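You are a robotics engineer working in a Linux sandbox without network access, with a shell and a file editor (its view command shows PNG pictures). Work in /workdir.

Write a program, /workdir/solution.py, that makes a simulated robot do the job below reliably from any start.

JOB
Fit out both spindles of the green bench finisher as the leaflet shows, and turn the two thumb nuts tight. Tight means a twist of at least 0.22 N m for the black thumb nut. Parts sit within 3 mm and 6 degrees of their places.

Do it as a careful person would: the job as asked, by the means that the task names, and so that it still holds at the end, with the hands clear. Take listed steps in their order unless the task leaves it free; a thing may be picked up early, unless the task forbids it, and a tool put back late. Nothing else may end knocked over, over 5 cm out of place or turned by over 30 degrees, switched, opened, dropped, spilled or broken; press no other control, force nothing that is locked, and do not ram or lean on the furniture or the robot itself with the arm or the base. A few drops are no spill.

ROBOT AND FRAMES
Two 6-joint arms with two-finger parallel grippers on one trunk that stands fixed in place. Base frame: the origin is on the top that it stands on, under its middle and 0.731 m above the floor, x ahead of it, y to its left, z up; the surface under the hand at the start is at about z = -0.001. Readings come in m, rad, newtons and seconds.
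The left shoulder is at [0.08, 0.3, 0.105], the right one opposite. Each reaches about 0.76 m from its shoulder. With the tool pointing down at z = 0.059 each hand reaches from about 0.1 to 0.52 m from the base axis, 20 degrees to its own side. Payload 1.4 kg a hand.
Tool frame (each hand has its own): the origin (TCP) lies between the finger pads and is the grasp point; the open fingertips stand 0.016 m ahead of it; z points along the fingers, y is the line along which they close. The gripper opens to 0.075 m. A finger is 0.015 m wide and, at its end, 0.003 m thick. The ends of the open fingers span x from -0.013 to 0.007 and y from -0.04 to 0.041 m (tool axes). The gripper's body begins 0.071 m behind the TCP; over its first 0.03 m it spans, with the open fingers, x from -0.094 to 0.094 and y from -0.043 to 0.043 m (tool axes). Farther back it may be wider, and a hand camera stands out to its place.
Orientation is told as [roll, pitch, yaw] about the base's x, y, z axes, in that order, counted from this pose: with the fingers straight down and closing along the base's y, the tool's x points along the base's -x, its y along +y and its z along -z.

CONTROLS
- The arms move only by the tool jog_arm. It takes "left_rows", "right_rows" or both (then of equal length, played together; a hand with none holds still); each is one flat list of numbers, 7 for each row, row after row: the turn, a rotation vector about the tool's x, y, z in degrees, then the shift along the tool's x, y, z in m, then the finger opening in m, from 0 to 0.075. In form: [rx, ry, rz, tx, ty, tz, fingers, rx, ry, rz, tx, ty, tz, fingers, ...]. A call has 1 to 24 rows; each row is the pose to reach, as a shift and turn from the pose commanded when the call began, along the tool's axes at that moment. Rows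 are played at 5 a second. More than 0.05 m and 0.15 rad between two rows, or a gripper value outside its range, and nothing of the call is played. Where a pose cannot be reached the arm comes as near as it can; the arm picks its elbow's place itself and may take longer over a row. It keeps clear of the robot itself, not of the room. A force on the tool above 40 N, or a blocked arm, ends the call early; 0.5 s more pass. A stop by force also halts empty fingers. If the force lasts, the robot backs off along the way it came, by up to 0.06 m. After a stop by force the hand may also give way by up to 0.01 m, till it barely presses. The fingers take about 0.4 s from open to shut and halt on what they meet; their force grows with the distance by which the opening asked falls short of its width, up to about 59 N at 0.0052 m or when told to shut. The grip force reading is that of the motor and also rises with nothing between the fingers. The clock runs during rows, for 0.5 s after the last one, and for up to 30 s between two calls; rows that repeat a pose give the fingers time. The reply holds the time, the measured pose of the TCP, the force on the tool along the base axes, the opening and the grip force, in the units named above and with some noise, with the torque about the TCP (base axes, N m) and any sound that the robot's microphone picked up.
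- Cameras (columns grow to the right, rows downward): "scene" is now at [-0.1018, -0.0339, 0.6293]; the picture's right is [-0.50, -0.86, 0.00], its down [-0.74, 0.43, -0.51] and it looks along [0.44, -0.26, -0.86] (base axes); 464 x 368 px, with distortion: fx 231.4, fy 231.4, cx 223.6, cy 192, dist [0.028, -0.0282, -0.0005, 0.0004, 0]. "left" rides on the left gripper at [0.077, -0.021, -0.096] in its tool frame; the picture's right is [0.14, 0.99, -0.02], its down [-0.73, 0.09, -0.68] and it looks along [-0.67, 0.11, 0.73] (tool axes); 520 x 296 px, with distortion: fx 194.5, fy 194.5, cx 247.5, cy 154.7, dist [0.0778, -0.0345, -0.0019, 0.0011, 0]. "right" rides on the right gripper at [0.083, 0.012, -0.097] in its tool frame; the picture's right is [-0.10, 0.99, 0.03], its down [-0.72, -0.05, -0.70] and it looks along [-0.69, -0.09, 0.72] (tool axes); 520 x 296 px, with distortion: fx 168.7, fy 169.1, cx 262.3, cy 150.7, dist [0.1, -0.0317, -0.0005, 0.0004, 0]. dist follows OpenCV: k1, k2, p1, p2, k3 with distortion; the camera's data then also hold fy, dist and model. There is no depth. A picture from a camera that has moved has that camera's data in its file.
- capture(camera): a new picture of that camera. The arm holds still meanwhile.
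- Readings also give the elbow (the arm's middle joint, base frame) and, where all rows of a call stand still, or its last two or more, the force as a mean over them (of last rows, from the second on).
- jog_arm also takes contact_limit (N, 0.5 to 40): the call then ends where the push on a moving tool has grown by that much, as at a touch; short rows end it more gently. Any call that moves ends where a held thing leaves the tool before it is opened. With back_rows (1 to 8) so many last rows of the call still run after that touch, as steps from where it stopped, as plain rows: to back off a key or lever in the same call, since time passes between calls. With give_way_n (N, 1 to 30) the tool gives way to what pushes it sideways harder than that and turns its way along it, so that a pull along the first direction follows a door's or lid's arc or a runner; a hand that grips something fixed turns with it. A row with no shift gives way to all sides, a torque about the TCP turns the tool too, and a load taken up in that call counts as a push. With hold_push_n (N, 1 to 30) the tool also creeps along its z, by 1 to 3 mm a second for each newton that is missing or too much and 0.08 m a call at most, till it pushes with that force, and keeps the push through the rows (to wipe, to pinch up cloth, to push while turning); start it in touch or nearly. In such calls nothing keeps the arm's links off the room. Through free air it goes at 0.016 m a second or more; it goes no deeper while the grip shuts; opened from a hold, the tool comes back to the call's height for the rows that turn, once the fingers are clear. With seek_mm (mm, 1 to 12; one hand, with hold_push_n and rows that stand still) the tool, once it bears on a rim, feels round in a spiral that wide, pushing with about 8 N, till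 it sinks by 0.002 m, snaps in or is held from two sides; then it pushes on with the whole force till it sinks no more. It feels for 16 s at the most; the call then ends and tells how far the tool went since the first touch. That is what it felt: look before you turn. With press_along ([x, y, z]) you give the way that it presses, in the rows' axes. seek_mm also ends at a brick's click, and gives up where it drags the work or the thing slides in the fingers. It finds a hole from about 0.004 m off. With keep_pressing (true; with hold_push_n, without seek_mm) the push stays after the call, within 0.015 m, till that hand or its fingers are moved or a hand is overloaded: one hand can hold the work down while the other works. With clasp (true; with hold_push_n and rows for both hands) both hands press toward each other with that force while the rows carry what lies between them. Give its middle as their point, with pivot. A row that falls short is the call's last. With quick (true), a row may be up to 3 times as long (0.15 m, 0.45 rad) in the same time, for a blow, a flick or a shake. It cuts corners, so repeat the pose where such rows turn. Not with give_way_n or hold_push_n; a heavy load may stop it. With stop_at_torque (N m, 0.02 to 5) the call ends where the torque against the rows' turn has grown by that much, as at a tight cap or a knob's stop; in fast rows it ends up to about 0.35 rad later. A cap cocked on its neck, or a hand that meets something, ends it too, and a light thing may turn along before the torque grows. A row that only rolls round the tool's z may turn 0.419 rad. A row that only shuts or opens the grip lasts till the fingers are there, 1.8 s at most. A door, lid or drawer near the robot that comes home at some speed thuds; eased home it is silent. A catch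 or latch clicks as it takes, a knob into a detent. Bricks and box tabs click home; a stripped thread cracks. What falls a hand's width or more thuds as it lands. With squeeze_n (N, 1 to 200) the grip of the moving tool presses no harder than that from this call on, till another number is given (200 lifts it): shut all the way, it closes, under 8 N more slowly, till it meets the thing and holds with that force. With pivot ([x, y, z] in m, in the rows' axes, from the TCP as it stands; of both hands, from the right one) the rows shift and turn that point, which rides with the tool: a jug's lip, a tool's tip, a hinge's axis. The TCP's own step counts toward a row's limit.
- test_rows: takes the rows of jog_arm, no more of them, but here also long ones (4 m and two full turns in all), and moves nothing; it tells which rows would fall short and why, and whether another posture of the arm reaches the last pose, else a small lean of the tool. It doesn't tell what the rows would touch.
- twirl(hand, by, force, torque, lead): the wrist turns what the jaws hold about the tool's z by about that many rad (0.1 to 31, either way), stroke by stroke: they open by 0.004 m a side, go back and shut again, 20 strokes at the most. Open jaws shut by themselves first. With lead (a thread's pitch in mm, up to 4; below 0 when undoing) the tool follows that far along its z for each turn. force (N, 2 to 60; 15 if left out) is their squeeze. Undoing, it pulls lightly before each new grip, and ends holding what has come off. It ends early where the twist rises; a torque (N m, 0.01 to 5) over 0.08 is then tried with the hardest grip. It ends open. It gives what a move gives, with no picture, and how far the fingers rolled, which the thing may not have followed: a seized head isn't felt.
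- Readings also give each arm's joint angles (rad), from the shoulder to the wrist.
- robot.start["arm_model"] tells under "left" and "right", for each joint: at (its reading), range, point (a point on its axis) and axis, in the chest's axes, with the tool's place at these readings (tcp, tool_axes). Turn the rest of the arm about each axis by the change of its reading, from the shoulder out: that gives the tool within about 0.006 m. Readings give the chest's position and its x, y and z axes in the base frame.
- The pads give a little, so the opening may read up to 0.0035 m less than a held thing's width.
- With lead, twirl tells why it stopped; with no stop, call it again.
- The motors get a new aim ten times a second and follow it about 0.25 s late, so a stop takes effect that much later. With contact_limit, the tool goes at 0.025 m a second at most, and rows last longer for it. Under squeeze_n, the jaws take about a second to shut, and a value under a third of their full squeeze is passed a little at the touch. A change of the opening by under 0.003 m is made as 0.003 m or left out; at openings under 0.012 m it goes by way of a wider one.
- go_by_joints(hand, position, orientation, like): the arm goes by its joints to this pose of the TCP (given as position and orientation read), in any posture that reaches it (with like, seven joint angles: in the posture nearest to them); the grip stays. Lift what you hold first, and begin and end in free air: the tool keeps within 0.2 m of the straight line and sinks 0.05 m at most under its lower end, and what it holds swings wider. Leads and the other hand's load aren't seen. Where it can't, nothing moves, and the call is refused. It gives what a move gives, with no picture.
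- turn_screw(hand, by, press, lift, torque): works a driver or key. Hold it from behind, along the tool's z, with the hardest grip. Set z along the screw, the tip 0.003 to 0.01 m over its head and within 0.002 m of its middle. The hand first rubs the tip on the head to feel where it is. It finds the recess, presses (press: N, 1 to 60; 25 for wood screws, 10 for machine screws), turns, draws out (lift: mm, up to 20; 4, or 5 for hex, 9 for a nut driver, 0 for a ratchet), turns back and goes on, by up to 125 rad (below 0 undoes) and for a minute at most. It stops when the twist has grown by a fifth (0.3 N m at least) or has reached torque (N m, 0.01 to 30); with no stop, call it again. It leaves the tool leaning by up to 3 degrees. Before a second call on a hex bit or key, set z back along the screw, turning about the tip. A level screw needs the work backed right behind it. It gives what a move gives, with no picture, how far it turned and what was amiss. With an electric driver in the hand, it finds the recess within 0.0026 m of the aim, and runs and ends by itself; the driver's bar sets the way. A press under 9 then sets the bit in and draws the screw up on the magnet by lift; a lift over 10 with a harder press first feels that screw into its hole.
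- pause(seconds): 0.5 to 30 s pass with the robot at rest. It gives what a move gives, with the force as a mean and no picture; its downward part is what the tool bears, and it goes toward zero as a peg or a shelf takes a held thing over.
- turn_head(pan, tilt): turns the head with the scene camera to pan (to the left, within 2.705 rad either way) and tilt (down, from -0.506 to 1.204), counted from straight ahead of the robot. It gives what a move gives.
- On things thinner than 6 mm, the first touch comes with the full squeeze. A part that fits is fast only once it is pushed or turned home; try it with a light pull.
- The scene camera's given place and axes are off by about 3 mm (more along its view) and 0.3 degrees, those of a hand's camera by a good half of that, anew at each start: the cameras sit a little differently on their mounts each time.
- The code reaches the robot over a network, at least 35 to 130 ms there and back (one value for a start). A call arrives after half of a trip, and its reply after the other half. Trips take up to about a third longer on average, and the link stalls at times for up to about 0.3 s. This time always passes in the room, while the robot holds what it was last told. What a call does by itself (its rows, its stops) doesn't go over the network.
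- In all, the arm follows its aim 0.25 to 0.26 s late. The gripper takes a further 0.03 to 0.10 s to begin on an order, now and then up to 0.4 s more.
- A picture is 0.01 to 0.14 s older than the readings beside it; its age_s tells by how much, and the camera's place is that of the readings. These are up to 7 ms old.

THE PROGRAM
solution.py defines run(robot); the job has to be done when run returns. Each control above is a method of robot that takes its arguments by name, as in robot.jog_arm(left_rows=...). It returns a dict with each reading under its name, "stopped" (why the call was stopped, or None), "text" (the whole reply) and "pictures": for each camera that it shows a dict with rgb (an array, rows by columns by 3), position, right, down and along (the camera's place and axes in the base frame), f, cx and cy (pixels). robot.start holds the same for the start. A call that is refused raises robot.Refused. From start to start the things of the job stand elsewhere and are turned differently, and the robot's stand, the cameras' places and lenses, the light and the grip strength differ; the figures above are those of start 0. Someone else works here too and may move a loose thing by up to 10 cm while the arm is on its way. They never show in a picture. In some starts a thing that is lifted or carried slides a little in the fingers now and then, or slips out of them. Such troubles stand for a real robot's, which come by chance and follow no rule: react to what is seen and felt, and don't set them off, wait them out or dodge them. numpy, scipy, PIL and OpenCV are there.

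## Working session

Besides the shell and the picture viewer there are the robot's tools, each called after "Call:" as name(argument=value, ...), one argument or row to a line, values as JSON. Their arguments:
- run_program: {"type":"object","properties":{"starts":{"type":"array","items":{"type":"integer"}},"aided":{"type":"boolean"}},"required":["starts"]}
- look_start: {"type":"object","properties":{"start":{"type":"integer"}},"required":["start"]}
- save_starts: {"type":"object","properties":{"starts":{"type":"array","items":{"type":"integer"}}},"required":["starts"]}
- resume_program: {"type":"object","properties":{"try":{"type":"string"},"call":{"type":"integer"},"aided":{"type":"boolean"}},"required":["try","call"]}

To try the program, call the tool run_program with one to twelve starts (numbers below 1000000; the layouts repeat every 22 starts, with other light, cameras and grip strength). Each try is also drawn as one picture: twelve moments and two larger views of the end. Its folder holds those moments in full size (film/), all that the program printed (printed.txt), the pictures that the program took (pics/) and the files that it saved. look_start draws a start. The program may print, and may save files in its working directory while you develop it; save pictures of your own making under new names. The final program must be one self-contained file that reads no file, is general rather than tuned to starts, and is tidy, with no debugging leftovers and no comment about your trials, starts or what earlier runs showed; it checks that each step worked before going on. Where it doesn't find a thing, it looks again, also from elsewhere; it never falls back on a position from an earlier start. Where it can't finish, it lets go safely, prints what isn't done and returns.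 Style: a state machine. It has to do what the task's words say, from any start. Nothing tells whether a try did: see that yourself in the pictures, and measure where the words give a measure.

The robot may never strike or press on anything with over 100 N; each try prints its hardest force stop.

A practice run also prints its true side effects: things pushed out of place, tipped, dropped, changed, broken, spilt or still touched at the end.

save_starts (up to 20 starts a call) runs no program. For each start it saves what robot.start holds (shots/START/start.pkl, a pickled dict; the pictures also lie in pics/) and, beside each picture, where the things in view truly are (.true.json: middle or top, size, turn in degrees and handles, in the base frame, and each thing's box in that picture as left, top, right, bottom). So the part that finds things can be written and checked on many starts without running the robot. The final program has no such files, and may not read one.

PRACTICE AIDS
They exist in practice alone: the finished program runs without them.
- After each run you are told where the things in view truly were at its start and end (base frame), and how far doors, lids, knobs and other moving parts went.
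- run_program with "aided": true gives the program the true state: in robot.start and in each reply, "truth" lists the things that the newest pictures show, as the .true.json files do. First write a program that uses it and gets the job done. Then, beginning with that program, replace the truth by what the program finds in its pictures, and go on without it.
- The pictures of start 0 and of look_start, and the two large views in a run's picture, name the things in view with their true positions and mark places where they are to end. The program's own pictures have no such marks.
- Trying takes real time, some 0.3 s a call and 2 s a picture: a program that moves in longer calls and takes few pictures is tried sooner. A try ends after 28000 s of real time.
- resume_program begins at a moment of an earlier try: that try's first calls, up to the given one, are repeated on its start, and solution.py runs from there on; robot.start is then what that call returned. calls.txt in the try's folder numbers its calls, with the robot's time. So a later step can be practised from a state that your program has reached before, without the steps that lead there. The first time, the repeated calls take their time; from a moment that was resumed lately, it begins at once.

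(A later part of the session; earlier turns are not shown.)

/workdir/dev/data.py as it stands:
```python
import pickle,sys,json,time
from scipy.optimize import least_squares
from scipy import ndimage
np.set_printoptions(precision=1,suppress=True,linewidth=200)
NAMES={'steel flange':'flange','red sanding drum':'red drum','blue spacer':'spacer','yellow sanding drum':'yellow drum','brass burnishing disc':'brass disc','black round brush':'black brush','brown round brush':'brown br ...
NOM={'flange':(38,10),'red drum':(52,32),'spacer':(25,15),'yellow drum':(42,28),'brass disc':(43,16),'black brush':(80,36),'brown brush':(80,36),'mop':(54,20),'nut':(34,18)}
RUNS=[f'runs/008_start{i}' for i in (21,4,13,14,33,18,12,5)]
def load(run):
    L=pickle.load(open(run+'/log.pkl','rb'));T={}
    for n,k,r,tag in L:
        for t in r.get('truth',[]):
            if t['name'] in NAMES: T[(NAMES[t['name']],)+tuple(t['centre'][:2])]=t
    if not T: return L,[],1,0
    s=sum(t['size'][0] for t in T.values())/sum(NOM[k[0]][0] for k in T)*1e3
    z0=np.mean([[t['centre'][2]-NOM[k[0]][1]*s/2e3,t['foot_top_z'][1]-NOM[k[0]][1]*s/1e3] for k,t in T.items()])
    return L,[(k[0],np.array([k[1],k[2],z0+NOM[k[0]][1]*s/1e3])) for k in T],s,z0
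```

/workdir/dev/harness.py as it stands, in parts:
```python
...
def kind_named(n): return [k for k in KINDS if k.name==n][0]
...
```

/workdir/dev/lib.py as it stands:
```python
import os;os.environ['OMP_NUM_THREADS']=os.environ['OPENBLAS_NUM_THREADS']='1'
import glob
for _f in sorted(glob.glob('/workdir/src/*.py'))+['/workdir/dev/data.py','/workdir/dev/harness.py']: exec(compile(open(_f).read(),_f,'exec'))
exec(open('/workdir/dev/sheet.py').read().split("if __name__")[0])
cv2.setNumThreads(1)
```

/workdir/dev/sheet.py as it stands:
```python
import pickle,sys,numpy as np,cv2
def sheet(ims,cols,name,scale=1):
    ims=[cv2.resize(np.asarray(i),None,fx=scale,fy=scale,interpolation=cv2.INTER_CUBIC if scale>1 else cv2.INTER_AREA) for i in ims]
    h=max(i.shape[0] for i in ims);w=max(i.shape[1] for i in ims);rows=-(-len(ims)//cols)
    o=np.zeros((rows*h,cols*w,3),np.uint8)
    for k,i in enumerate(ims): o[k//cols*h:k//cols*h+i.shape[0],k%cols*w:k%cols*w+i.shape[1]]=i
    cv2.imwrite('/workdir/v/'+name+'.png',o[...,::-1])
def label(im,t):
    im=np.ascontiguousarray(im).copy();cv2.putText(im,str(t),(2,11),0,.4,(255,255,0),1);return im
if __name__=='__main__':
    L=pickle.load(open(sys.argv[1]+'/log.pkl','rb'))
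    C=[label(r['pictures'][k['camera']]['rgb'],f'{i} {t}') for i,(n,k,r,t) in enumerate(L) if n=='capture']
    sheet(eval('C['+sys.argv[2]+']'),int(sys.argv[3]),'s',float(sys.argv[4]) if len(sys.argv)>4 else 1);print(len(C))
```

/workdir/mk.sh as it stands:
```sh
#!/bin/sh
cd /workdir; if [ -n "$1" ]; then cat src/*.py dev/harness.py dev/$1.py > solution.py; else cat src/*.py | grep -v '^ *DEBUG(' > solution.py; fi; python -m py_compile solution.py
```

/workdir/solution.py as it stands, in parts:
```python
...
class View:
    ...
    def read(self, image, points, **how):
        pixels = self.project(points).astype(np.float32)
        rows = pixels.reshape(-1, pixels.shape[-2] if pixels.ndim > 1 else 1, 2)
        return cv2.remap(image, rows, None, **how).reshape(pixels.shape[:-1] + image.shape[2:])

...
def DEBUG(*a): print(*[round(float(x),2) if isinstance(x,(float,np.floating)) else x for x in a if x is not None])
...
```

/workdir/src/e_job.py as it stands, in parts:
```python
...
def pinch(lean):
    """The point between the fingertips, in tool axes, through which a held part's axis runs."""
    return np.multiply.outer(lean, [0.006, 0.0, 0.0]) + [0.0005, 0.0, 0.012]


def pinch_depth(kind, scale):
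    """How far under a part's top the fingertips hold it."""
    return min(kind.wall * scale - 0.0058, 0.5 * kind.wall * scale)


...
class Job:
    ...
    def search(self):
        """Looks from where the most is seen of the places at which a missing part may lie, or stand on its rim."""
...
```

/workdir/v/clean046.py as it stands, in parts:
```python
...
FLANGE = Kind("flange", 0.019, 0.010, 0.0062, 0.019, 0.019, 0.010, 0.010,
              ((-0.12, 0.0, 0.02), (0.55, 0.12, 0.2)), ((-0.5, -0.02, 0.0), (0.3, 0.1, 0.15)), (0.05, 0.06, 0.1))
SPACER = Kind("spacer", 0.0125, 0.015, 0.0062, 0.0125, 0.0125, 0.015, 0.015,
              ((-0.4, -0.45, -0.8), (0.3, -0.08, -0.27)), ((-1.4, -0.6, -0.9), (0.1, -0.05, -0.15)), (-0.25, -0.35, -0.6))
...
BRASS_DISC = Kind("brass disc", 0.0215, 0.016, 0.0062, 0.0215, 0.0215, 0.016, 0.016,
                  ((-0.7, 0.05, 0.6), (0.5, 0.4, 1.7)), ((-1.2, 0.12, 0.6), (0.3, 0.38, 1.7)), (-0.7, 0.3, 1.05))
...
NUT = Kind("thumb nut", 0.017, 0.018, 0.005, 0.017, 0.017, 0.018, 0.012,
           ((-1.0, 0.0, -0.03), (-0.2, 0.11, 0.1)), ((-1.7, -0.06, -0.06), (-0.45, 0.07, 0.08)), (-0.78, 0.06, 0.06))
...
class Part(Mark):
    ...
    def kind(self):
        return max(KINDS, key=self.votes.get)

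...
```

```bash
cd /workdir; ./mk.sh; cp solution.py v/clean047.py; rm -rf src_047; cp -r src src_047; wc -l solution.py; awk 'length>130' solution.py | wc -l; grep -n "DEBUG\|TRUE(\|truth\|pickle\|open(\|imwrite\|sleep" solution.py; grep -n "print(" solution.py | cut -c1-120; sed -n 1,28p solution.py; grep -n "#" solution.py | grep -v "# ----" | cut -c1-150
python3 - <<'EOF'
import ast,re,collections
s=open('/workdir/solution.py').read();t=ast.parse(s)
loads=collections.Counter([n.id for n in ast.walk(t) if isinstance(n,ast.Name) and isinstance(n.ctx,ast.Load)]+[n.attr for n in ast.walk(t) if isinstance(n,ast.Attribute) and isinstance(n.ctx,ast.Load)])
defs=[n.name for n in ast.walk(t) if isinstance(n,(ast.FunctionDef,ast.ClassDef))]+[n.id for n in ast.walk(t) if isinstance(n,ast.Name) and isinstance(n.ctx,ast.Store)]+[n.attr for n in ast.walk(t) if isinstance(n,ast.Attribute) and isinstance(n.ctx,ast.Store)]+[a.asname or a.name for n in ast.walk(t) if isinstance(n,(ast.Import,ast.ImportFrom)) for a in n.names]
print('unused',sorted({d for d in defs if not loads[d]}))
for f in ast.walk(t):
    if isinstance(f,ast.FunctionDef):
        l={n.id for n in ast.walk(f) if isinstance(n,ast.Name) and isinstance(n.ctx,ast.Load)}
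        u=({n.id for n in ast.walk(f) if isinstance(n,ast.Name) and isinstance(n.ctx,ast.Store)}|{a.arg for a in f.args.args})-l-{'_','self'}
        if u: print(f.name,u)
import builtins
names={n.id for n in ast.walk(t) if isinstance(n,ast.Name) and isinstance(n.ctx,ast.Load)}
print('undefined',names-set(defs)-set(dir(builtins))-{a.arg for a in ast.walk(t) if isinstance(a,ast.arg)})
EOF
```

```text
2028 solution.py
0
1982:        print("Both spindles are fitted out and both thumb nuts are tight.")
1985:        print(f"Trouble in {state.__name__}: {trouble}")
2016:        print(f"Stopped, as {reason}. Not done: {', '.join(undone) or 'drawing the hand back'}.")
"""Fits out both spindles of the bench finisher as its leaflet shows and turns the thumb nuts tight."""
import contextlib
import itertools
import re
from collections import Counter, defaultdict, namedtuple

import cv2
import numpy as np
from scipy import ndimage
from scipy.spatial.transform import Rotation

# ---------------------------------------------------------------- geometry

DOWN = np.diag([-1.0, 1.0, -1.0])
UP = np.array([0.0, 0.0, 1.0])
norm = np.linalg.norm


def rot(axis, angle):
    """Rotation matrices about a base axis (0, 1, 2), for one angle or many."""
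    c, s = np.cos(angle), np.sin(angle)
    i, j = (axis + 1) % 3, (axis + 2) % 3
    m = np.zeros(np.shape(angle) + (3, 3))
    m[..., axis, axis] = 1.0
    m[..., i, i], m[..., j, j], m[..., i, j], m[..., j, i] = c, c, -s, s
    return m


185:    # Expected sizes of: joint offsets, sag under weight, backlash, gain, and the poses of base, tool and camera.
355:# Sizes in m, before the common scale of the set. `face` is the radius of the top face that shows round the
356:# hole, `grip` the radius and `wall` the height of what the fingers can hold, `tread` the width of the outer rim.
357:# The tones are counted from the tone of the table round the part: of the top face and of the side (or the
358:# bristles), each as (lowest, highest), and of the rim where it faces up. A `squeeze` in N may narrow it by `give`.
383:# The leaflet's steps: a part and its spindle (0 is the left one, for sanding; 1 the right one, for polishing).
531:# The finisher in its own frame, before the common scale.
540:# A mark's point `local` lies in the plane through the camera that has this `normal`, in the camera's axes.
1423:# Views for the survey, in the terms of Chain.posture, with the azimuth counted from the finisher's.
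1435:TIGHT = 0.42  # N m beyond the joints' friction: nearly twice what is asked, as the reading is rough
unused ['_', 'wrap']
undefined set()
```

```bash
cd /workdir; grep -n -B2 -A4 "wrap" src/*.py; grep -l "wrap(" dev/harness.py dev/data.py dev/lib.py dev/sheet.py
```

```text
src/a_geometry.py-43-
src/a_geometry.py-44-
src/a_geometry.py:45:def wrap(angle):
src/a_geometry.py-46-    return (angle + np.pi) % (2 * np.pi) - np.pi
src/a_geometry.py-47-
src/a_geometry.py-48-
src/a_geometry.py-49-def spokes(count):
```

```bash
cd /workdir; sed -i '45,48d' src/a_geometry.py; sed -n 38,50p src/a_geometry.py; ./mk.sh; cp solution.py v/clean047.py; rm -rf src_047; cp -r src src_047; grep -c "DEBUG\|wrap" solution.py; tail -4 solution.py; md5sum solution.py
```

```text
    return np.einsum("...ij,...j->...i", m, v)


def unit(v):
    return v / np.maximum(norm(v, axis=-1, keepdims=True), 1e-12)


def spokes(count):
    """Level unit vectors, evenly spread round the compass."""
    return rot(2, np.arange(count) * 2 * np.pi / count)[..., 0]


def lattice(*axes):
0


def run(robot):
    Job(robot).run()
b1956190b937663efe56ee7b307d9219  solution.py
```

Call:
run_program(
  starts=[6012,6013,6014,6015,6016,6017,6018,6019,6020,6021,6022],
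)

```text
start 6012: the program ran to its end; ended at 1719 s after 953 calls; force stops 0; side effects: none; picture: runs/047_start6012/film.png
truly, at the start (base frame, m): steel flange middle [0.481, -0.026, 0.0], turned -97.0 degrees; red sanding drum middle [0.292, -0.13, 0.011], turned -115.0 degrees; blue spacer middle [0.514, 0.081, 0.003], turned -174.0 degrees; yellow sanding drum middle [0.363, -0.079, 0.009], turned 176.0 degrees; blue spacer middle [0.121, -0.012, 0.003], turned 8.0 degrees; brass burnishing disc middle [0.146, -0.316, 0.003], turned -19.0 degrees; steel flange middle [0.469, -0.112, 0.0], turned -50.0 degrees; steel flange middle [0.41, -0.04, 0.0], turned -102.0 degrees; black round brush middle [0.242, -0.224, 0.013], turned 61.0 degrees; white felt mop middle [0.127, -0.158, 0.005], turned 64.0 degrees; blue spacer middle [0.447, -0.45, 0.003], turned 131.0 degrees; brown round brush middle [0.087, -0.439, 0.013], turned -86.0 degrees; steel flange middle [0.47, -0.232, 0.0], turned 54.0 degrees; black thumb nut middle [0.329, 0.016, 0.004], turned -42.0 degrees; black thumb nut middle [0.174, -0.534, 0.004], turned -3.0 degrees; pink buckle strap middle [0.473, 0.265, 0.026], turned 0.0 degrees
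truly, at the end (base frame, m): steel flange middle [0.391, -0.175, 0.057], turned -87.0 degrees; red sanding drum middle [0.391, -0.174, 0.077], turned -135.0 degrees; blue spacer middle [0.391, -0.175, 0.141], turned 168.0 degrees; yellow sanding drum middle [0.391, -0.174, 0.121], turned 97.0 degrees; blue spacer middle [0.391, -0.175, 0.1], turned 149.0 degrees; brass burnishing disc middle [0.391, -0.175, 0.156], turned -16.0 degrees; steel flange middle [0.392, -0.174, 0.169], turned 112.0 degrees; steel flange middle [0.391, -0.314, 0.057], turned 30.0 degrees; black round brush middle [0.391, -0.314, 0.079], turned 37.0 degrees; white felt mop middle [0.391, -0.314, 0.106], turned -91.0 degrees; blue spacer middle [0.391, -0.314, 0.123], turned 146.0 degrees; brown round brush middle [0.391, -0.314, 0.148], turned 165.0 degrees; steel flange middle [0.391, -0.314, 0.17], turned 99.0 degrees; black thumb nut middle [0.392, -0.174, 0.183], turned -37.0 degrees; black thumb nut middle [0.391, -0.314, 0.183], turned -93.0 degrees; right black outsole middle [0.335, 0.369, 0.013], turned 18.0 degrees
Trouble in pick: the right arm was short of its aim
Both spindles are fitted out and both thumb nuts are tight.

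start 6013: the program ran to its end; ended at 1387 s after 796 calls; force stops 0; side effects: none; picture: runs/047_start6013/film.png
truly, at the start (base frame, m): steel flange middle [0.499, -0.017, -0.002], turned -78.0 degrees; red sanding drum middle [0.208, -0.323, 0.008], turned 136.0 degrees; blue spacer middle [0.332, 0.067, 0.0], turned -54.0 degrees; yellow sanding drum middle [0.439, 0.074, 0.006], turned -14.0 degrees; blue spacer middle [0.103, -0.1, 0.0], turned 2.0 degrees; brass burnishing disc middle [0.487, -0.164, 0.001], turned 152.0 degrees; steel flange middle [0.147, -0.534, -0.002], turned -130.0 degrees; steel flange middle [0.251, 0.077, -0.002], turned 52.0 degrees; black round brush middle [0.358, -0.032, 0.01], turned -127.0 degrees; white felt mop middle [0.307, -0.158, 0.003], turned 162.0 degrees; blue spacer middle [0.409, -0.424, 0.0], turned -43.0 degrees; brown round brush middle [0.288, -0.387, 0.01], turned 67.0 degrees; steel flange middle [0.461, -0.419, -0.002], turned 48.0 degrees; black thumb nut middle [0.272, -0.107, 0.002], turned -173.0 degrees; black thumb nut middle [0.462, -0.258, 0.002], turned -165.0 degrees; pink buckle strap middle [0.462, 0.272, 0.025], turned 1.0 degrees
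truly, at the end (base frame, m): steel flange middle [0.387, -0.172, 0.159], turned -82.0 degrees; red sanding drum middle [0.387, -0.173, 0.071], turned -148.0 degrees; blue spacer middle [0.388, -0.305, 0.115], turned -111.0 degrees; yellow sanding drum middle [0.386, -0.173, 0.113], turned -154.0 degrees; blue spacer middle [0.387, -0.172, 0.093], turned 107.0 degrees; brass burnishing disc middle [0.386, -0.172, 0.147], turned -168.0 degrees; black round brush middle [0.388, -0.306, 0.073], turned -166.0 degrees; white felt mop middle [0.388, -0.306, 0.099], turned 140.0 degrees; blue spacer middle [0.387, -0.172, 0.133], turned -110.0 degrees; brown round brush middle [0.388, -0.306, 0.139], turned 83.0 degrees; steel flange middle [0.388, -0.305, 0.16], turned 60.0 degrees; black thumb nut middle [0.387, -0.173, 0.172], turned -42.0 degrees; black thumb nut middle [0.388, -0.306, 0.173], turned -132.0 degrees; right black outsole middle [0.288, 0.382, 0.011], turned 6.0 degrees; right cork midsole middle [0.302, 0.262, 0.0], turned 1.0 degrees; pink heel cup middle [0.456, 0.357, 0.02], turned 1.0 degrees
Both spindles are fitted out and both thumb nuts are tight.

start 6014: the program ran to its end; ended at 1717 s after 923 calls; force stops 0; side effects: none; picture: runs/047_start6014/film.png
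truly, at the start (base frame, m): steel flange middle [0.302, 0.059, 0.004], turned -124.0 degrees; red sanding drum middle [0.164, -0.286, 0.014], turned 82.0 degrees; yellow sanding drum middle [0.338, 0.142, 0.012], turned -8.0 degrees; blue spacer middle [0.256, 0.051, 0.006], turned 125.0 degrees; brass burnishing disc middle [0.462, 0.035, 0.007], turned -27.0 degrees; steel flange middle [0.564, 0.15, 0.004], turned 141.0 degrees; steel flange middle [0.274, -0.141, 0.004], turned 152.0 degrees; black round brush middle [0.146, -0.123, 0.016], turned -167.0 degrees; white felt mop middle [0.123, 0.159, 0.009], turned -40.0 degrees; brown round brush middle [0.389, -0.348, 0.016], turned 59.0 degrees; steel flange middle [0.247, 0.153, 0.004], turned -70.0 degrees; black thumb nut middle [0.453, -0.072, 0.008], turned -71.0 degrees; black thumb nut middle [0.473, -0.436, 0.008], turned -167.0 degrees; pink flower strap middle [0.475, 0.289, 0.023], turned -2.0 degrees; pink buckle strap middle [0.478, 0.376, 0.029], turned -2.0 degrees; right cream footbed middle [0.326, 0.228, 0.004], turned -5.0 degrees
truly, at the end (base frame, m): steel flange middle [0.379, -0.198, 0.058], turned -162.0 degrees; red sanding drum middle [0.383, -0.063, 0.078], turned -89.0 degrees; blue spacer middle [0.384, -0.063, 0.14], turned -166.0 degrees; yellow sanding drum middle [0.384, -0.063, 0.12], turned -142.0 degrees; blue spacer middle [0.378, -0.198, 0.122], turned -59.0 degrees; brass burnishing disc middle [0.384, -0.064, 0.154], turned -27.0 degrees; steel flange middle [0.378, -0.198, 0.167], turned 115.0 degrees; steel flange middle [0.383, -0.063, 0.058], turned -152.0 degrees; black round brush middle [0.378, -0.198, 0.08], turned -109.0 degrees; white felt mop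 middle [0.378, -0.198, 0.106], turned 123.0 degrees; blue spacer middle [0.384, -0.063, 0.1], turned -127.0 degrees; brown round brush middle [0.379, -0.198, 0.146], turned 74.0 degrees; steel flange middle [0.382, -0.064, 0.166], turned 144.0 degrees; black thumb nut middle [0.383, -0.064, 0.18], turned 83.0 degrees; black thumb nut middle [0.379, -0.198, 0.18], turned -68.0 degrees; right cork midsole middle [0.318, 0.374, 0.005], turned -2.0 degrees
Trouble in pick: the spacer does not lie where it seemed to
Trouble in pick: the spacer does not lie where it seemed to
Trouble in thread: the thumb nut's knob is under its collar
Trouble in thread: the thumb nut's knob is under its collar
Both spindles are fitted out and both thumb nuts are tight.

start 6015: the program ran to its end; ended at 1623 s after 898 calls; force stops 0; side effects: none; picture: runs/047_start6015/film.png
truly, at the start (base frame, m): steel flange middle [0.189, -0.186, 0.003], turned -1.0 degrees; red sanding drum middle [0.243, -0.114, 0.013], turned -77.0 degrees; yellow sanding drum middle [0.164, -0.049, 0.011], turned -152.0 degrees; blue spacer middle [0.486, -0.478, 0.005], turned 72.0 degrees; brass burnishing disc middle [0.48, -0.13, 0.006], turned -95.0 degrees; steel flange middle [0.204, -0.456, 0.003], turned -111.0 degrees; steel flange middle [0.254, -0.18, 0.003], turned -151.0 degrees; black round brush middle [0.304, -0.536, 0.015], turned -70.0 degrees; white felt mop middle [0.613, -0.611, 0.008], turned 81.0 degrees; blue spacer middle [0.113, -0.458, 0.005], turned -124.0 degrees; brown round brush middle [0.278, -0.324, 0.015], turned -46.0 degrees; steel flange middle [0.562, -0.042, 0.003], turned -143.0 degrees; black thumb nut middle [0.424, -0.15, 0.007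], turned -101.0 degrees; black thumb nut middle [0.461, -0.027, 0.007], turned 109.0 degrees; pink heel cup middle [0.472, 0.266, 0.024], turned 1.0 degrees; pink buckle strap middle [0.478, 0.183, 0.03], turned 1.0 degrees
truly, at the end (base frame, m): red sanding drum middle [0.403, -0.262, 0.076], turned -82.0 degrees; blue spacer middle [0.403, -0.262, 0.137], turned 156.0 degrees; yellow sanding drum middle [0.404, -0.263, 0.118], turned 18.0 degrees; blue spacer middle [0.406, -0.395, 0.12], turned 62.0 degrees; brass burnishing disc middle [0.404, -0.262, 0.152], turned -84.0 degrees; steel flange middle [0.404, -0.262, 0.164], turned 174.0 degrees; black round brush middle [0.406, -0.396, 0.078], turned -40.0 degrees; white felt mop middle [0.405, -0.395, 0.104], turned 84.0 degrees; blue spacer middle [0.404, -0.263, 0.098], turned -9.0 degrees; brown round brush middle [0.406, -0.395, 0.143], turned -42.0 degrees; steel flange middle [0.406, -0.395, 0.164], turned 111.0 degrees; black thumb nut middle [0.405, -0.395, 0.177], turned -69.0 degrees; black thumb nut middle [0.404, -0.262, 0.177], turned 44.0 degrees; right black outsole middle [0.275, 0.278, 0.017], turned -18.0 degrees; right cork midsole middle [0.318, 0.173, 0.005], turned 1.0 degrees; pink heel cup middle [0.472, 0.266, 0.024], turned 1.0 degrees
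Both spindles are fitted out and both thumb nuts are tight.

start 6016: the program ran to its end; ended at 1557 s after 906 calls; force stops 0; side effects: none; picture: runs/047_start6016/film.png
truly, at the start (base frame, m): steel flange middle [0.504, -0.36, -0.001], turned 178.0 degrees; red sanding drum middle [0.451, 0.004, 0.01], turned 140.0 degrees; blue spacer middle [0.212, -0.513, 0.002], turned -62.0 degrees; yellow sanding drum middle [0.484, -0.471, 0.008], turned 152.0 degrees; blue spacer middle [0.068, -0.155, 0.002], turned 113.0 degrees; brass burnishing disc middle [0.147, -0.359, 0.002], turned -21.0 degrees; steel flange middle [0.294, -0.187, -0.001], turned 31.0 degrees; steel flange middle [0.255, -0.142, -0.001], turned -15.0 degrees; black round brush middle [0.295, -0.367, 0.012], turned 106.0 degrees; white felt mop middle [0.305, -0.26, 0.004], turned 73.0 degrees; blue spacer middle [0.247, 0.028, 0.002], turned -132.0 degrees; brown round brush middle [0.362, -0.491, 0.012], turned -52.0 degrees; black thumb nut middle [0.634, -0.549, 0.003], turned 108.0 degrees; black thumb nut middle [0.432, -0.11, 0.003], turned 45.0 degrees; pink heel cup middle [0.432, 0.323, 0.019], turned 5.0 degrees; pink buckle strap middle [0.444, 0.243, 0.024], turned 5.0 degrees
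truly, at the end (base frame, m): red sanding drum middle [0.401, -0.202, 0.076], turned 9.0 degrees; blue spacer middle [0.401, -0.203, 0.098], turned 0.0 degrees; yellow sanding drum middle [0.402, -0.203, 0.119], turned 160.0 degrees; blue spacer middle [0.401, -0.202, 0.14], turned -162.0 degrees; brass burnishing disc middle [0.401, -0.203, 0.155], turned 177.0 degrees; steel flange middle [0.401, -0.202, 0.168], turned 125.0 degrees; black round brush middle [0.414, -0.342, 0.078], turned 125.0 degrees; white felt mop middle [0.414, -0.341, 0.105], turned 58.0 degrees; blue spacer middle [0.414, -0.342, 0.122], turned 159.0 degrees; brown round brush middle [0.414, -0.341, 0.146], turned -28.0 degrees; steel flange middle [0.413, -0.342, 0.169], turned -98.0 degrees; black thumb nut middle [0.414, -0.342, 0.182], turned 13.0 degrees; black thumb nut middle [0.402, -0.203, 0.181], turned 75.0 degrees; right black outsole middle [0.283, 0.332, 0.013], turned 23.0 degrees; right cork midsole middle [0.31, 0.232, 0.0], turned -2.0 degrees; pink heel cup middle [0.432, 0.323, 0.019], turned 5.0 degrees
Both spindles are fitted out and both thumb nuts are tight.

start 6017: the program ran to its end; ended at 1742 s after 973 calls; force stops 0; side effects: none; picture: runs/047_start6017/film.png
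truly, at the start (base frame, m): steel flange middle [0.351, -0.124, -0.005], turned -136.0 degrees; red sanding drum middle [0.477, -0.285, 0.006], turned 145.0 degrees; blue spacer middle [0.584, -0.031, -0.002], turned 143.0 degrees; yellow sanding drum middle [0.159, -0.05, 0.004], turned 70.0 degrees; blue spacer middle [0.115, -0.497, -0.002], turned 122.0 degrees; brass burnishing disc middle [0.176, -0.323, -0.002], turned 161.0 degrees; steel flange middle [0.509, 0.008, -0.005], turned -1.0 degrees; black round brush middle [0.237, -0.261, 0.008], turned 21.0 degrees; white felt mop middle [0.465, -0.09, 0.0], turned 49.0 degrees; blue spacer middle [0.315, -0.033, -0.002], turned 87.0 degrees; brown round brush middle [0.368, -0.514, 0.008], turned 151.0 degrees; steel flange middle [0.476, -0.388, -0.005], turned -154.0 degrees; black thumb nut middle [0.372, -0.053, -0.001], turned -2.0 degrees; black thumb nut middle [0.45, -0.562, -0.001], turned 45.0 degrees; pink heel cup middle [0.439, 0.315, 0.015], turned 3.0 degrees; pink buckle strap middle [0.448, 0.235, 0.02], turned 3.0 degrees
truly, at the end (base frame, m): steel flange middle [0.387, -0.207, 0.164], turned 25.0 degrees; red sanding drum middle [0.388, -0.208, 0.072], turned 152.0 degrees; blue spacer middle [0.388, -0.208, 0.136], turned 159.0 degrees; yellow sanding drum middle [0.387, -0.208, 0.116], turned 113.0 degrees; blue spacer middle [0.394, -0.348, 0.118], turned 173.0 degrees; brass burnishing disc middle [0.387, -0.208, 0.151], turned -5.0 degrees; steel flange middle [0.394, -0.347, 0.165], turned -44.0 degrees; black round brush middle [0.394, -0.347, 0.074], turned -7.0 degrees; white felt mop middle [0.394, -0.347, 0.101], turned 12.0 degrees; blue spacer middle [0.388,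 -0.207, 0.095], turned 59.0 degrees; brown round brush middle [0.394, -0.347, 0.143], turned -173.0 degrees; black thumb nut middle [0.394, -0.347, 0.179], turned -71.0 degrees; black thumb nut middle [0.388, -0.208, 0.178], turned -166.0 degrees; right black outsole middle [0.284, 0.319, 0.009], turned 3.0 degrees; right cork midsole middle [0.272, 0.225, -0.003], turned -3.0 degrees; pink heel cup middle [0.439, 0.315, 0.015], turned 3.0 degrees
Trouble in pick: the mop is not in the fingers
Trouble in pick: the spacer is not in the fingers
Both spindles are fitted out and both thumb nuts are tight.

start 6018: the program ran to its end; ended at 1738 s after 906 calls; force stops 0; side effects: none; picture: runs/047_start6018/film.png
truly, at the start (base frame, m): steel flange middle [0.557, 0.162, -0.002], turned 156.0 degrees; red sanding drum middle [0.196, -0.332, 0.01], turned -97.0 degrees; blue spacer middle [0.451, -0.198, 0.001], turned 143.0 degrees; yellow sanding drum middle [0.217, -0.063, 0.008], turned 85.0 degrees; blue spacer middle [0.231, 0.069, 0.001], turned -157.0 degrees; brass burnishing disc middle [0.431, 0.165, 0.002], turned -34.0 degrees; steel flange middle [0.587, 0.086, -0.002], turned 129.0 degrees; steel flange middle [0.414, -0.341, -0.002], turned -101.0 degrees; black round brush middle [0.491, -0.482, 0.012], turned 169.0 degrees; white felt mop middle [0.393, 0.012, 0.004], turned -161.0 degrees; blue spacer middle [0.265, -0.337, 0.001], turned 58.0 degrees; brown round brush middle [0.254, -0.194, 0.012], turned -133.0 degrees; steel flange middle [0.096, -0.137, -0.002], turned -78.0 degrees; black thumb nut middle [0.297, 0.174, 0.003], turned -57.0 degrees; black thumb nut middle [0.28, -0.448, 0.003], turned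 -1.0 degrees; right cork midsole middle [0.339, 0.334, 0.0], turned -6.0 degrees
truly, at the end (base frame, m): steel flange middle [0.375, -0.1, 0.177], turned -95.0 degrees; red sanding drum middle [0.375, -0.1, 0.08], turned 100.0 degrees; blue spacer middle [0.375, -0.1, 0.148], turned -159.0 degrees; yellow sanding drum middle [0.375, -0.1, 0.126], turned 56.0 degrees; blue spacer middle [0.361, -0.248, 0.128], turned 163.0 degrees; brass burnishing disc middle [0.376, -0.101, 0.164], turned -34.0 degrees; steel flange middle [0.36, -0.248, 0.178], turned 94.0 degrees; steel flange middle [0.36, -0.247, 0.058], turned 143.0 degrees; black round brush middle [0.36, -0.248, 0.082], turned -71.0 degrees; white felt mop middle [0.36, -0.248, 0.11], turned -59.0 degrees; blue spacer middle [0.375, -0.1, 0.104], turned 113.0 degrees; brown round brush middle [0.36, -0.248, 0.154], turned -142.0 degrees; steel flange middle [0.376, -0.1, 0.058], turned 8.0 degrees; black thumb nut middle [0.361, -0.248, 0.192], turned 95.0 degrees; black thumb nut middle [0.375, -0.101, 0.191], turned -168.0 degrees; right cork midsole middle [0.339, 0.334, 0.0], turned -6.0 degrees
Trouble in pick: the brass disc is not in the fingers
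Both spindles are fitted out and both thumb nuts are tight.

start 6019: the program ran to its end; ended at 1523 s after 843 calls; force stops 0; side effects: none; picture: runs/047_start6019/film.png
truly, at the start (base frame, m): steel flange middle [0.231, -0.089, -0.003], turned -75.0 degrees; red sanding drum middle [0.277, -0.244, 0.009], turned 131.0 degrees; yellow sanding drum middle [0.127, -0.004, 0.007], turned 142.0 degrees; blue spacer middle [0.25, -0.035, 0.0], turned -59.0 degrees; brass burnishing disc middle [0.375, -0.034, 0.0], turned 179.0 degrees; steel flange middle [0.246, -0.461, -0.003], turned -171.0 degrees; steel flange middle [0.24, -0.172, -0.003], turned -138.0 degrees; black round brush middle [0.16, -0.389, 0.011], turned 180.0 degrees; white felt mop middle [0.131, -0.073, 0.002], turned 71.0 degrees; blue spacer middle [0.429, -0.084, 0.0], turned 21.0 degrees; brown round brush middle [0.344, -0.559, 0.011], turned -101.0 degrees; steel flange middle [0.173, -0.599, -0.003], turned 23.0 degrees; black thumb nut middle [0.286, -0.377, 0.001], turned -143.0 degrees; black thumb nut middle [0.429, -0.525, 0.001], turned -51.0 degrees; pink heel cup middle [0.462, 0.292, 0.019], turned 0.0 degrees; pink buckle strap middle [0.468, 0.205, 0.024], turned 0.0 degrees
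truly, at the end (base frame, m): red sanding drum middle [0.387, -0.23, 0.08], turned 135.0 degrees; blue spacer middle [0.388, -0.381, 0.13], turned 153.0 degrees; yellow sanding drum middle [0.387, -0.23, 0.127], turned 77.0 degrees; blue spacer middle [0.387, -0.231, 0.105], turned -81.0 degrees; brass burnishing disc middle [0.387, -0.23, 0.166], turned 145.0 degrees; steel flange middle [0.387, -0.23, 0.18], turned -157.0 degrees; black round brush middle [0.388, -0.382, 0.082], turned -2.0 degrees; white felt mop middle [0.387, -0.382, 0.112], turned -5.0 degrees; blue spacer middle [0.388, -0.23, 0.15], turned 5.0 degrees; brown round brush middle [0.387, -0.381, 0.157], turned -70.0 degrees; steel flange middle [0.387, -0.382, 0.181], turned -161.0 degrees; black thumb nut middle [0.387, -0.381, 0.196], turned 95.0 degrees; black thumb nut middle [0.387, -0.23, 0.195], turned -108.0 degrees; right black outsole middle [0.308, 0.295, 0.011], turned 0.0 degrees; right cork midsole middle [0.308, 0.197, -0.002], turned 0.0 degrees; pink heel cup middle [0.462, 0.292, 0.019], turned 0.0 degrees
Trouble in pick: the spacer is not in the fingers
Both spindles are fitted out and both thumb nuts are tight.

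start 6020: the program ran to its end; ended at 1710 s after 965 calls; force stops 0; side effects: none; picture: runs/047_start6020/film.png
truly, at the start (base frame, m): steel flange middle [0.21, -0.23, -0.001], turned -122.0 degrees; red sanding drum middle [0.532, 0.022, 0.011], turned -143.0 degrees; blue spacer middle [0.396, -0.568, 0.002], turned -67.0 degrees; yellow sanding drum middle [0.151, -0.029, 0.009], turned 25.0 degrees; blue spacer middle [0.135, -0.235, 0.002], turned -111.0 degrees; brass burnishing disc middle [0.04, -0.439, 0.002], turned -38.0 degrees; steel flange middle [0.385, -0.076, -0.001], turned 61.0 degrees; steel flange middle [0.29, -0.47, -0.001], turned 18.0 degrees; black round brush middle [0.205, -0.418, 0.013], turned 157.0 degrees; white felt mop middle [0.278, -0.231, 0.005], turned 134.0 degrees; blue spacer middle [0.209, -0.098, 0.002], turned -129.0 degrees; brown round brush middle [0.387, -0.453, 0.013], turned -150.0 degrees; steel flange middle [0.31, -0.556, -0.001], turned -1.0 degrees; black thumb nut middle [0.33, -0.005, 0.004], turned 37.0 degrees; black thumb nut middle [0.582, -0.519, 0.004], turned 99.0 degrees; pink buckle strap middle [0.437, 0.248, 0.023], turned 2.0 degrees
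truly, at the end (base frame, m): steel flange middle [0.381, -0.34, 0.059], turned -27.0 degrees; red sanding drum middle [0.374, -0.19, 0.081], turned -51.0 degrees; blue spacer middle [0.375, -0.191, 0.15], turned 14.0 degrees; yellow sanding drum middle [0.374, -0.191, 0.127], turned -166.0 degrees; blue spacer middle [0.38, -0.338, 0.13], turned 115.0 degrees; brass burnishing disc middle [0.374, -0.19, 0.165], turned -131.0 degrees; steel flange middle [0.374, -0.19, 0.059], turned 81.0 degrees; steel flange middle [0.38, -0.339, 0.18], turned -49.0 degrees; black round brush middle [0.381, -0.339, 0.083], turned 155.0 degrees; white felt mop middle [0.38, -0.338, 0.112], turned -148.0 degrees; blue spacer middle [0.375, -0.19, 0.105], turned -167.0 degrees; brown round brush middle [0.38, -0.339, 0.156], turned -178.0 degrees; steel flange middle [0.374, -0.19, 0.179], turned 112.0 degrees; black thumb nut middle [0.374, -0.19, 0.193], turned 78.0 degrees; black thumb nut middle [0.38, -0.339, 0.194], turned -18.0 degrees; right black outsole middle [0.295, 0.347, 0.012], turned 2.0 degrees
Trouble in pick: the brown brush does not lie where it seemed to
Both spindles are fitted out and both thumb nuts are tight.

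start 6021: the program ran to its end; ended at 1491 s after 804 calls; force stops 0; side effects: none; picture: runs/047_start6021/film.png
truly, at the start (base frame, m): steel flange middle [0.469, -0.33, 0.001], turned 170.0 degrees; red sanding drum middle [0.116, -0.03, 0.012], turned 170.0 degrees; blue spacer middle [0.228, -0.132, 0.003], turned 46.0 degrees; yellow sanding drum middle [0.609, 0.191, 0.01], turned 111.0 degrees; brass burnishing disc middle [0.499, -0.273, 0.004], turned 58.0 degrees; steel flange middle [0.349, 0.015, 0.001], turned 118.0 degrees; steel flange middle [0.303, -0.113, 0.001], turned -115.0 degrees; black round brush middle [0.34, -0.371, 0.014], turned -110.0 degrees; white felt mop middle [0.269, 0.088, 0.006], turned 72.0 degrees; blue spacer middle [0.199, -0.027, 0.003], turned 5.0 degrees; brown round brush middle [0.281, -0.241, 0.014], turned -108.0 degrees; steel flange middle [0.445, 0.058, 0.001], turned -97.0 degrees; black thumb nut middle [0.144, -0.233, 0.005], turned -114.0 degrees; black thumb nut middle [0.501, -0.165, 0.005], turned -157.0 degrees; right cream footbed middle [0.344, 0.265, 0.001], turned -2.0 degrees; pink flower strap middle [0.504, 0.274, 0.021], turned -2.0 degrees
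truly, at the end (base frame, m): steel flange middle [0.404, -0.212, 0.17], turned 78.0 degrees; red sanding drum middle [0.411, -0.072, 0.077], turned -34.0 degrees; blue spacer middle [0.41, -0.073, 0.1], turned 32.0 degrees; yellow sanding drum middle [0.41, -0.073, 0.121], turned 80.0 degrees; blue spacer middle [0.405, -0.212, 0.123], turned 65.0 degrees; brass burnishing disc middle [0.41, -0.073, 0.157], turned -48.0 degrees; steel flange middle [0.41, -0.072, 0.169], turned 145.0 degrees; black round brush middle [0.404, -0.212, 0.079], turned -85.0 degrees; white felt mop middle [0.405, -0.212, 0.106], turned 25.0 degrees; blue spacer middle [0.41, -0.072, 0.142], turned 44.0 degrees; brown round brush middle [0.405, -0.212, 0.148], turned -116.0 degrees; steel flange middle [0.41, -0.073, 0.057], turned -102.0 degrees; black thumb nut middle [0.41, -0.073, 0.183], turned -144.0 degrees; black thumb nut middle [0.405, -0.212, 0.184], turned -112.0 degrees; right cork midsole middle [0.336, 0.363, 0.003], turned -2.0 degrees; right cream footbed middle [0.344, 0.265, 0.001], turned -2.0 degrees
Trouble in pick: the right arm was stopped in row 5 (right hand): the held thing left the tool; the commanded pose is now the measured one
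Trouble in pick: the right arm was stopped in row 7 (right hand): the held thing left the tool; the commanded pose is now the measured one
Both spindles are fitted out and both thumb nuts are tight.

start 6022: the program ran to its end; ended at 1560 s after 1024 calls; force stops 0; side effects: none; picture: runs/047_start6022/film.png
truly, at the start (base frame, m): steel flange middle [0.369, -0.509, 0.004], turned 29.0 degrees; red sanding drum middle [0.219, -0.07, 0.014], turned -35.0 degrees; blue spacer middle [0.103, -0.014, 0.006], turned -36.0 degrees; yellow sanding drum middle [0.112, 0.089, 0.013], turned 89.0 degrees; blue spacer middle [0.205, -0.145, 0.006], turned 7.0 degrees; brass burnishing disc middle [0.166, -0.305, 0.007], turned 105.0 degrees; steel flange middle [0.402, 0.04, 0.004], turned -40.0 degrees; steel flange middle [0.096, -0.157, 0.004], turned -135.0 degrees; black round brush middle [0.157, -0.454, 0.016], turned 10.0 degrees; white felt mop middle [0.319, 0.028, 0.009], turned 32.0 degrees; blue spacer middle [0.041, -0.072, 0.006], turned -18.0 degrees; brown round brush middle [0.3, -0.397, 0.016], turned -97.0 degrees; steel flange middle [0.069, -0.454, 0.004], turned -118.0 degrees; black thumb nut middle [0.255, 0.015, 0.008], turned -40.0 degrees; black thumb nut middle [0.23, -0.316, 0.008], turned 90.0 degrees; pink buckle strap middle [0.405, 0.29, 0.03], turned 1.0 degrees
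truly, at the end (base frame, m): steel flange middle [0.334, -0.289, 0.169], turned 70.0 degrees; red sanding drum middle [0.331, -0.153, 0.079], turned -66.0 degrees; blue spacer middle [0.332, -0.153, 0.101], turned 153.0 degrees; yellow sanding drum middle [0.332, -0.153, 0.121], turned -74.0 degrees; brass burnishing disc middle [0.331, -0.153, 0.156], turned -67.0 degrees; steel flange middle [0.334, -0.288, 0.059], turned 139.0 degrees; steel flange middle [0.331, -0.153, 0.168], turned -97.0 degrees; black round brush middle [0.334, -0.288, 0.081], turned 84.0 degrees; white felt mop middle [0.334, -0.288, 0.107], turned -170.0 degrees; blue spacer middle [0.331, -0.152, 0.141], turned 55.0 degrees; brown round brush middle [0.333, -0.289, 0.148], turned -173.0 degrees; black thumb nut middle [0.332, -0.153, 0.182], turned -136.0 degrees; black thumb nut middle [0.334, -0.289, 0.183], turned -48.0 degrees; right black outsole middle [0.267, 0.392, 0.016], turned 24.0 degrees; right cork midsole middle [0.222, 0.278, 0.006], turned -4.0 degrees; pink heel cup middle [0.398, 0.373, 0.025], turned 1.0 degrees
Trouble in pick: the flange is not in the fingers
Trouble in pick: the right arm was short of its aim
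Trouble in pick: the right arm was short of its aim
Trouble in set_down: the right arm was short of its aim
Trouble in set_down: the right arm was short of its aim
Trouble in set_down: the right arm was short of its aim
Trouble in set_down: the right arm was short of its aim
Trouble in set_down: the right arm was short of its aim
Trouble in set_down: the right arm was short of its aim
Trouble in set_down: the right arm was short of its aim
Both spindles are fitted out and both thumb nuts are tight.
```

```bash
cd /workdir; ls runs/047_start6014/film; ls runs/047_start6014/pics | grep png | tail -24 | tr '\n' ' '; python3 - <<'EOF'
import cv2,glob,numpy as np
F=[f for f in sorted(glob.glob('/workdir/runs/047_start6014/pics/*right.png'))][-16:]
ims=[]
for f in F:
    im=cv2.imread(f)[40:220,170:370];im=cv2.resize(np.clip(im*1.5,0,255).astype(np.uint8),None,fx=1.5,fy=1.5,interpolation=cv2.INTER_CUBIC);cv2.putText(im,f[-13:-10],(3,14),0,.5,(0,255,255),1);ims.append(im)
cv2.imwrite('/workdir/v/nut6014.png',np.vstack([np.hstack(ims[i:i+4]) for i in range(0,16,4)]))
EOF
```

```text
00_0s.png
01_55s.png
02_114s.png
03_186s.png
04_291s.png
05_451s.png
06_634s.png
07_874s.png
08_1057s.png
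09_1302s.png
10_1447s.png
11_1717s.png
527_left.png 530_left.png 533_left.png 536_left.png 538_left.png 561_right.png 568_right.png 582_right.png 585_right.png 605_right.png 617_right.png 621_right.png 622_scene.png 627_right.png 641_right.png 657_right.png 792_right.png 798_right.png 814_right.png 822_right.png 823_scene.png 826_right.png 843_right.png 857_right.png 
```

View /workdir/v/nut6014.png

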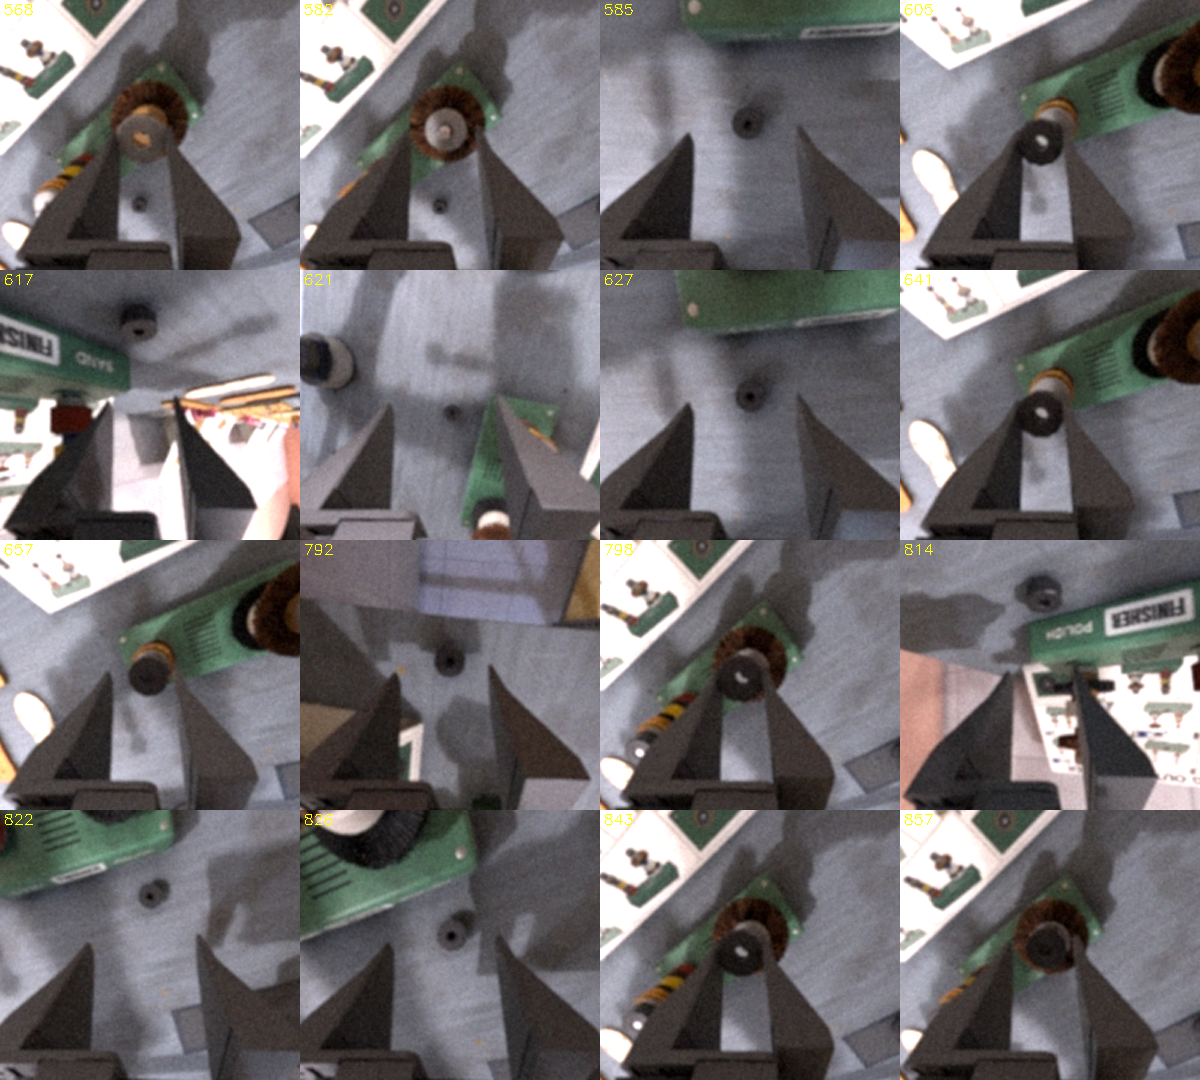

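```bash
cd /workdir; cat > dev/t88.py <<'EOF'
exec(open('dev/lib.py').read())
import re,json
R=[]
for d in sorted(glob.glob('runs/02[3-9]_start*')+glob.glob('runs/03*_start*')+glob.glob('runs/04*_start*')):
    try: f=open(d+'/out.txt')
    except OSError: continue
    prev=[];scale=1
    for line in f:
        m=re.search(r'plan ([a-z ]+) \[.*\] \w+ (\S+)',line)
        if m: kind=kind_named(m[1]);lean=float(m[2]);first=True
        if line.startswith('  grip') and .9<float(line.split()[2])/2e3/kind.grip<1.1: scale=float(line.split()[2])/2e3/kind.grip
        if line.startswith('  load'):
            b=np.array(re.findall(r'\[(.*?)\]',line)[1].split(),float)/1e3
            off=((b-pinch(lean))@[-np.sin(lean),0,-np.cos(lean)]-pinch_depth(kind,scale))*1e3
            if kind==NUT: R.append((off,np.median(prev or [0]),d[5:],len(prev),first))
            elif first and kind in(FLANGE,SPACER,BRASS_DISC): prev.append(off)
A=np.array([r[:2] for r in R if r[3]>4]);print(len(A),A.mean(0),A.std(0),np.corrcoef(A.T)[0,1].round(2),(A[:,0]-A[:,1]).std().round(2),np.percentile(A[:,0]-A[:,1],[0,1,5,50]))
for r in sorted(R)[:14]: print(round(r[0],1),round(r[1],1),*r[2:])
T=Counter()
for f in glob.glob('shots/*/pics/*scene.true.json'):
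    j=json.load(open(f));j=j if isinstance(j,list) else j.get('things',[])
    for t in j:
        if 'nut' in t['name'] or 'brush' in t['name']: T[t['name'],t.get('tilt')]+=1
print(T)
EOF
python3 dev/t88.py; ./mk.sh full
```

```text
253 [-0.2 -1.2] [3.  1.5] 0.03 3.31 [-10.4  -8.4  -6.7   1.7]
-10.2 0.3 039_start3005 8 True
-10.1 0.3 039_start3005 8 True
-9.4 -1.3 040_start3021 8 True
-8.9 -4.3 040_start3022 8 True
-8.6 -0.6 039_start3004 8 True
-8.5 -0.6 039_start3004 8 True
-8.4 -0.6 039_start3004 8 True
-8.4 -0.6 039_start3004 8 True
-8.2 -2.7 043_start5005 8 True
-8.2 0.3 039_start3005 8 True
-8.1 0.3 039_start3005 8 True
-8.1 0.3 039_start3005 8 True
-8.0 -4.3 040_start3022 8 True
-8.0 -1.3 040_start3021 8 True
Counter({('black thumb nut', 0): 79, ('brown round brush', 0): 40, ('black round brush', 0): 38})
```

Call:
run_program(
  starts=[6014,6022],
)

```text
start 6014: the program ran to its end; ended at 1605 s after 854 calls; force stops 0; side effects: none; picture: runs/048_start6014/film.png
truly, at the start (base frame, m): steel flange middle [0.302, 0.059, 0.004], turned -124.0 degrees; red sanding drum middle [0.164, -0.286, 0.014], turned 82.0 degrees; yellow sanding drum middle [0.338, 0.142, 0.012], turned -8.0 degrees; blue spacer middle [0.256, 0.051, 0.006], turned 125.0 degrees; brass burnishing disc middle [0.462, 0.035, 0.007], turned -27.0 degrees; steel flange middle [0.564, 0.15, 0.004], turned 141.0 degrees; steel flange middle [0.274, -0.141, 0.004], turned 152.0 degrees; black round brush middle [0.146, -0.123, 0.016], turned -167.0 degrees; white felt mop middle [0.123, 0.159, 0.009], turned -40.0 degrees; brown round brush middle [0.389, -0.348, 0.016], turned 59.0 degrees; steel flange middle [0.247, 0.153, 0.004], turned -70.0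 degrees; black thumb nut middle [0.453, -0.072, 0.008], turned -71.0 degrees; black thumb nut middle [0.473, -0.436, 0.008], turned -167.0 degrees; pink flower strap middle [0.475, 0.289, 0.023], turned -2.0 degrees; pink buckle strap middle [0.478, 0.376, 0.029], turned -2.0 degrees; right cream footbed middle [0.326, 0.228, 0.004], turned -5.0 degrees
truly, at the end (base frame, m): steel flange middle [0.378, -0.198, 0.058], turned -165.0 degrees; red sanding drum middle [0.383, -0.064, 0.078], turned -89.0 degrees; blue spacer middle [0.384, -0.064, 0.14], turned -170.0 degrees; yellow sanding drum middle [0.383, -0.064, 0.12], turned -148.0 degrees; blue spacer middle [0.383, -0.064, 0.1], turned 98.0 degrees; brass burnishing disc middle [0.383, -0.063, 0.154], turned -28.0 degrees; steel flange middle [0.378, -0.198, 0.167], turned 128.0 degrees; steel flange middle [0.383, -0.064, 0.058], turned -163.0 degrees; black round brush middle [0.378, -0.198, 0.08], turned -109.0 degrees; white felt mop middle [0.379, -0.198, 0.106], turned 123.0 degrees; blue spacer middle [0.379, -0.198, 0.122], turned -147.0 degrees; brown round brush middle [0.378, -0.198, 0.146], turned 74.0 degrees; steel flange middle [0.383, -0.064, 0.166], turned 146.0 degrees; black thumb nut middle [0.379, -0.198, 0.18], turned -175.0 degrees; black thumb nut middle [0.383, -0.064, 0.18], turned 137.0 degrees; right cork midsole middle [0.318, 0.374, 0.005], turned -2.0 degrees
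left; 0; None

start 6022: the program ran to its end; ended at 1547 s after 919 calls; force stops 0; side effects: none; picture: runs/048_start6022/film.png
truly, at the start (base frame, m): steel flange middle [0.369, -0.509, 0.004], turned 29.0 degrees; red sanding drum middle [0.219, -0.07, 0.014], turned -35.0 degrees; blue spacer middle [0.103, -0.014, 0.006], turned -36.0 degrees; yellow sanding drum middle [0.112, 0.089, 0.013], turned 89.0 degrees; blue spacer middle [0.205, -0.145, 0.006], turned 7.0 degrees; brass burnishing disc middle [0.166, -0.305, 0.007], turned 105.0 degrees; steel flange middle [0.402, 0.04, 0.004], turned -40.0 degrees; steel flange middle [0.096, -0.157, 0.004], turned -135.0 degrees; black round brush middle [0.157, -0.454, 0.016], turned 10.0 degrees; white felt mop middle [0.319, 0.028, 0.009], turned 32.0 degrees; blue spacer middle [0.041, -0.072, 0.006], turned -18.0 degrees; brown round brush middle [0.3, -0.397, 0.016], turned -97.0 degrees; steel flange middle [0.069, -0.454, 0.004], turned -118.0 degrees; black thumb nut middle [0.255, 0.015, 0.008], turned -40.0 degrees; black thumb nut middle [0.23, -0.316, 0.008], turned 90.0 degrees; pink buckle strap middle [0.405, 0.29, 0.03], turned 1.0 degrees
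truly, at the end (base frame, m): steel flange middle [0.332, -0.152, 0.168], turned 86.0 degrees; red sanding drum middle [0.331, -0.152, 0.079], turned -63.0 degrees; blue spacer middle [0.335, -0.289, 0.124], turned 130.0 degrees; yellow sanding drum middle [0.332, -0.152, 0.121], turned -78.0 degrees; blue spacer middle [0.332, -0.153, 0.101], turned -3.0 degrees; brass burnishing disc middle [0.332, -0.153, 0.156], turned 161.0 degrees; steel flange middle [0.334, -0.288, 0.169], turned -53.0 degrees; black round brush middle [0.334, -0.289, 0.081], turned 86.0 degrees; white felt mop middle [0.334, -0.288, 0.107], turned -3.0 degrees; blue spacer middle [0.332, -0.152, 0.141], turned -41.0 degrees; brown round brush middle [0.334, -0.289, 0.148], turned -170.0 degrees; black thumb nut middle [0.332, -0.153, 0.182], turned 170.0 degrees; black thumb nut middle [0.334, -0.289, 0.183], turned 18.0 degrees; right black outsole middle [0.267, 0.392, 0.016], turned 24.0 degrees; right cork midsole middle [0.222, 0.278, 0.006], turned -4.0 degrees; pink heel cup middle [0.398, 0.373, 0.025], turned 1.0 degrees
left; 0; None; !131 pick: black brush does not lie where it seemed to; !403 pick: right arm was short of its aim
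```

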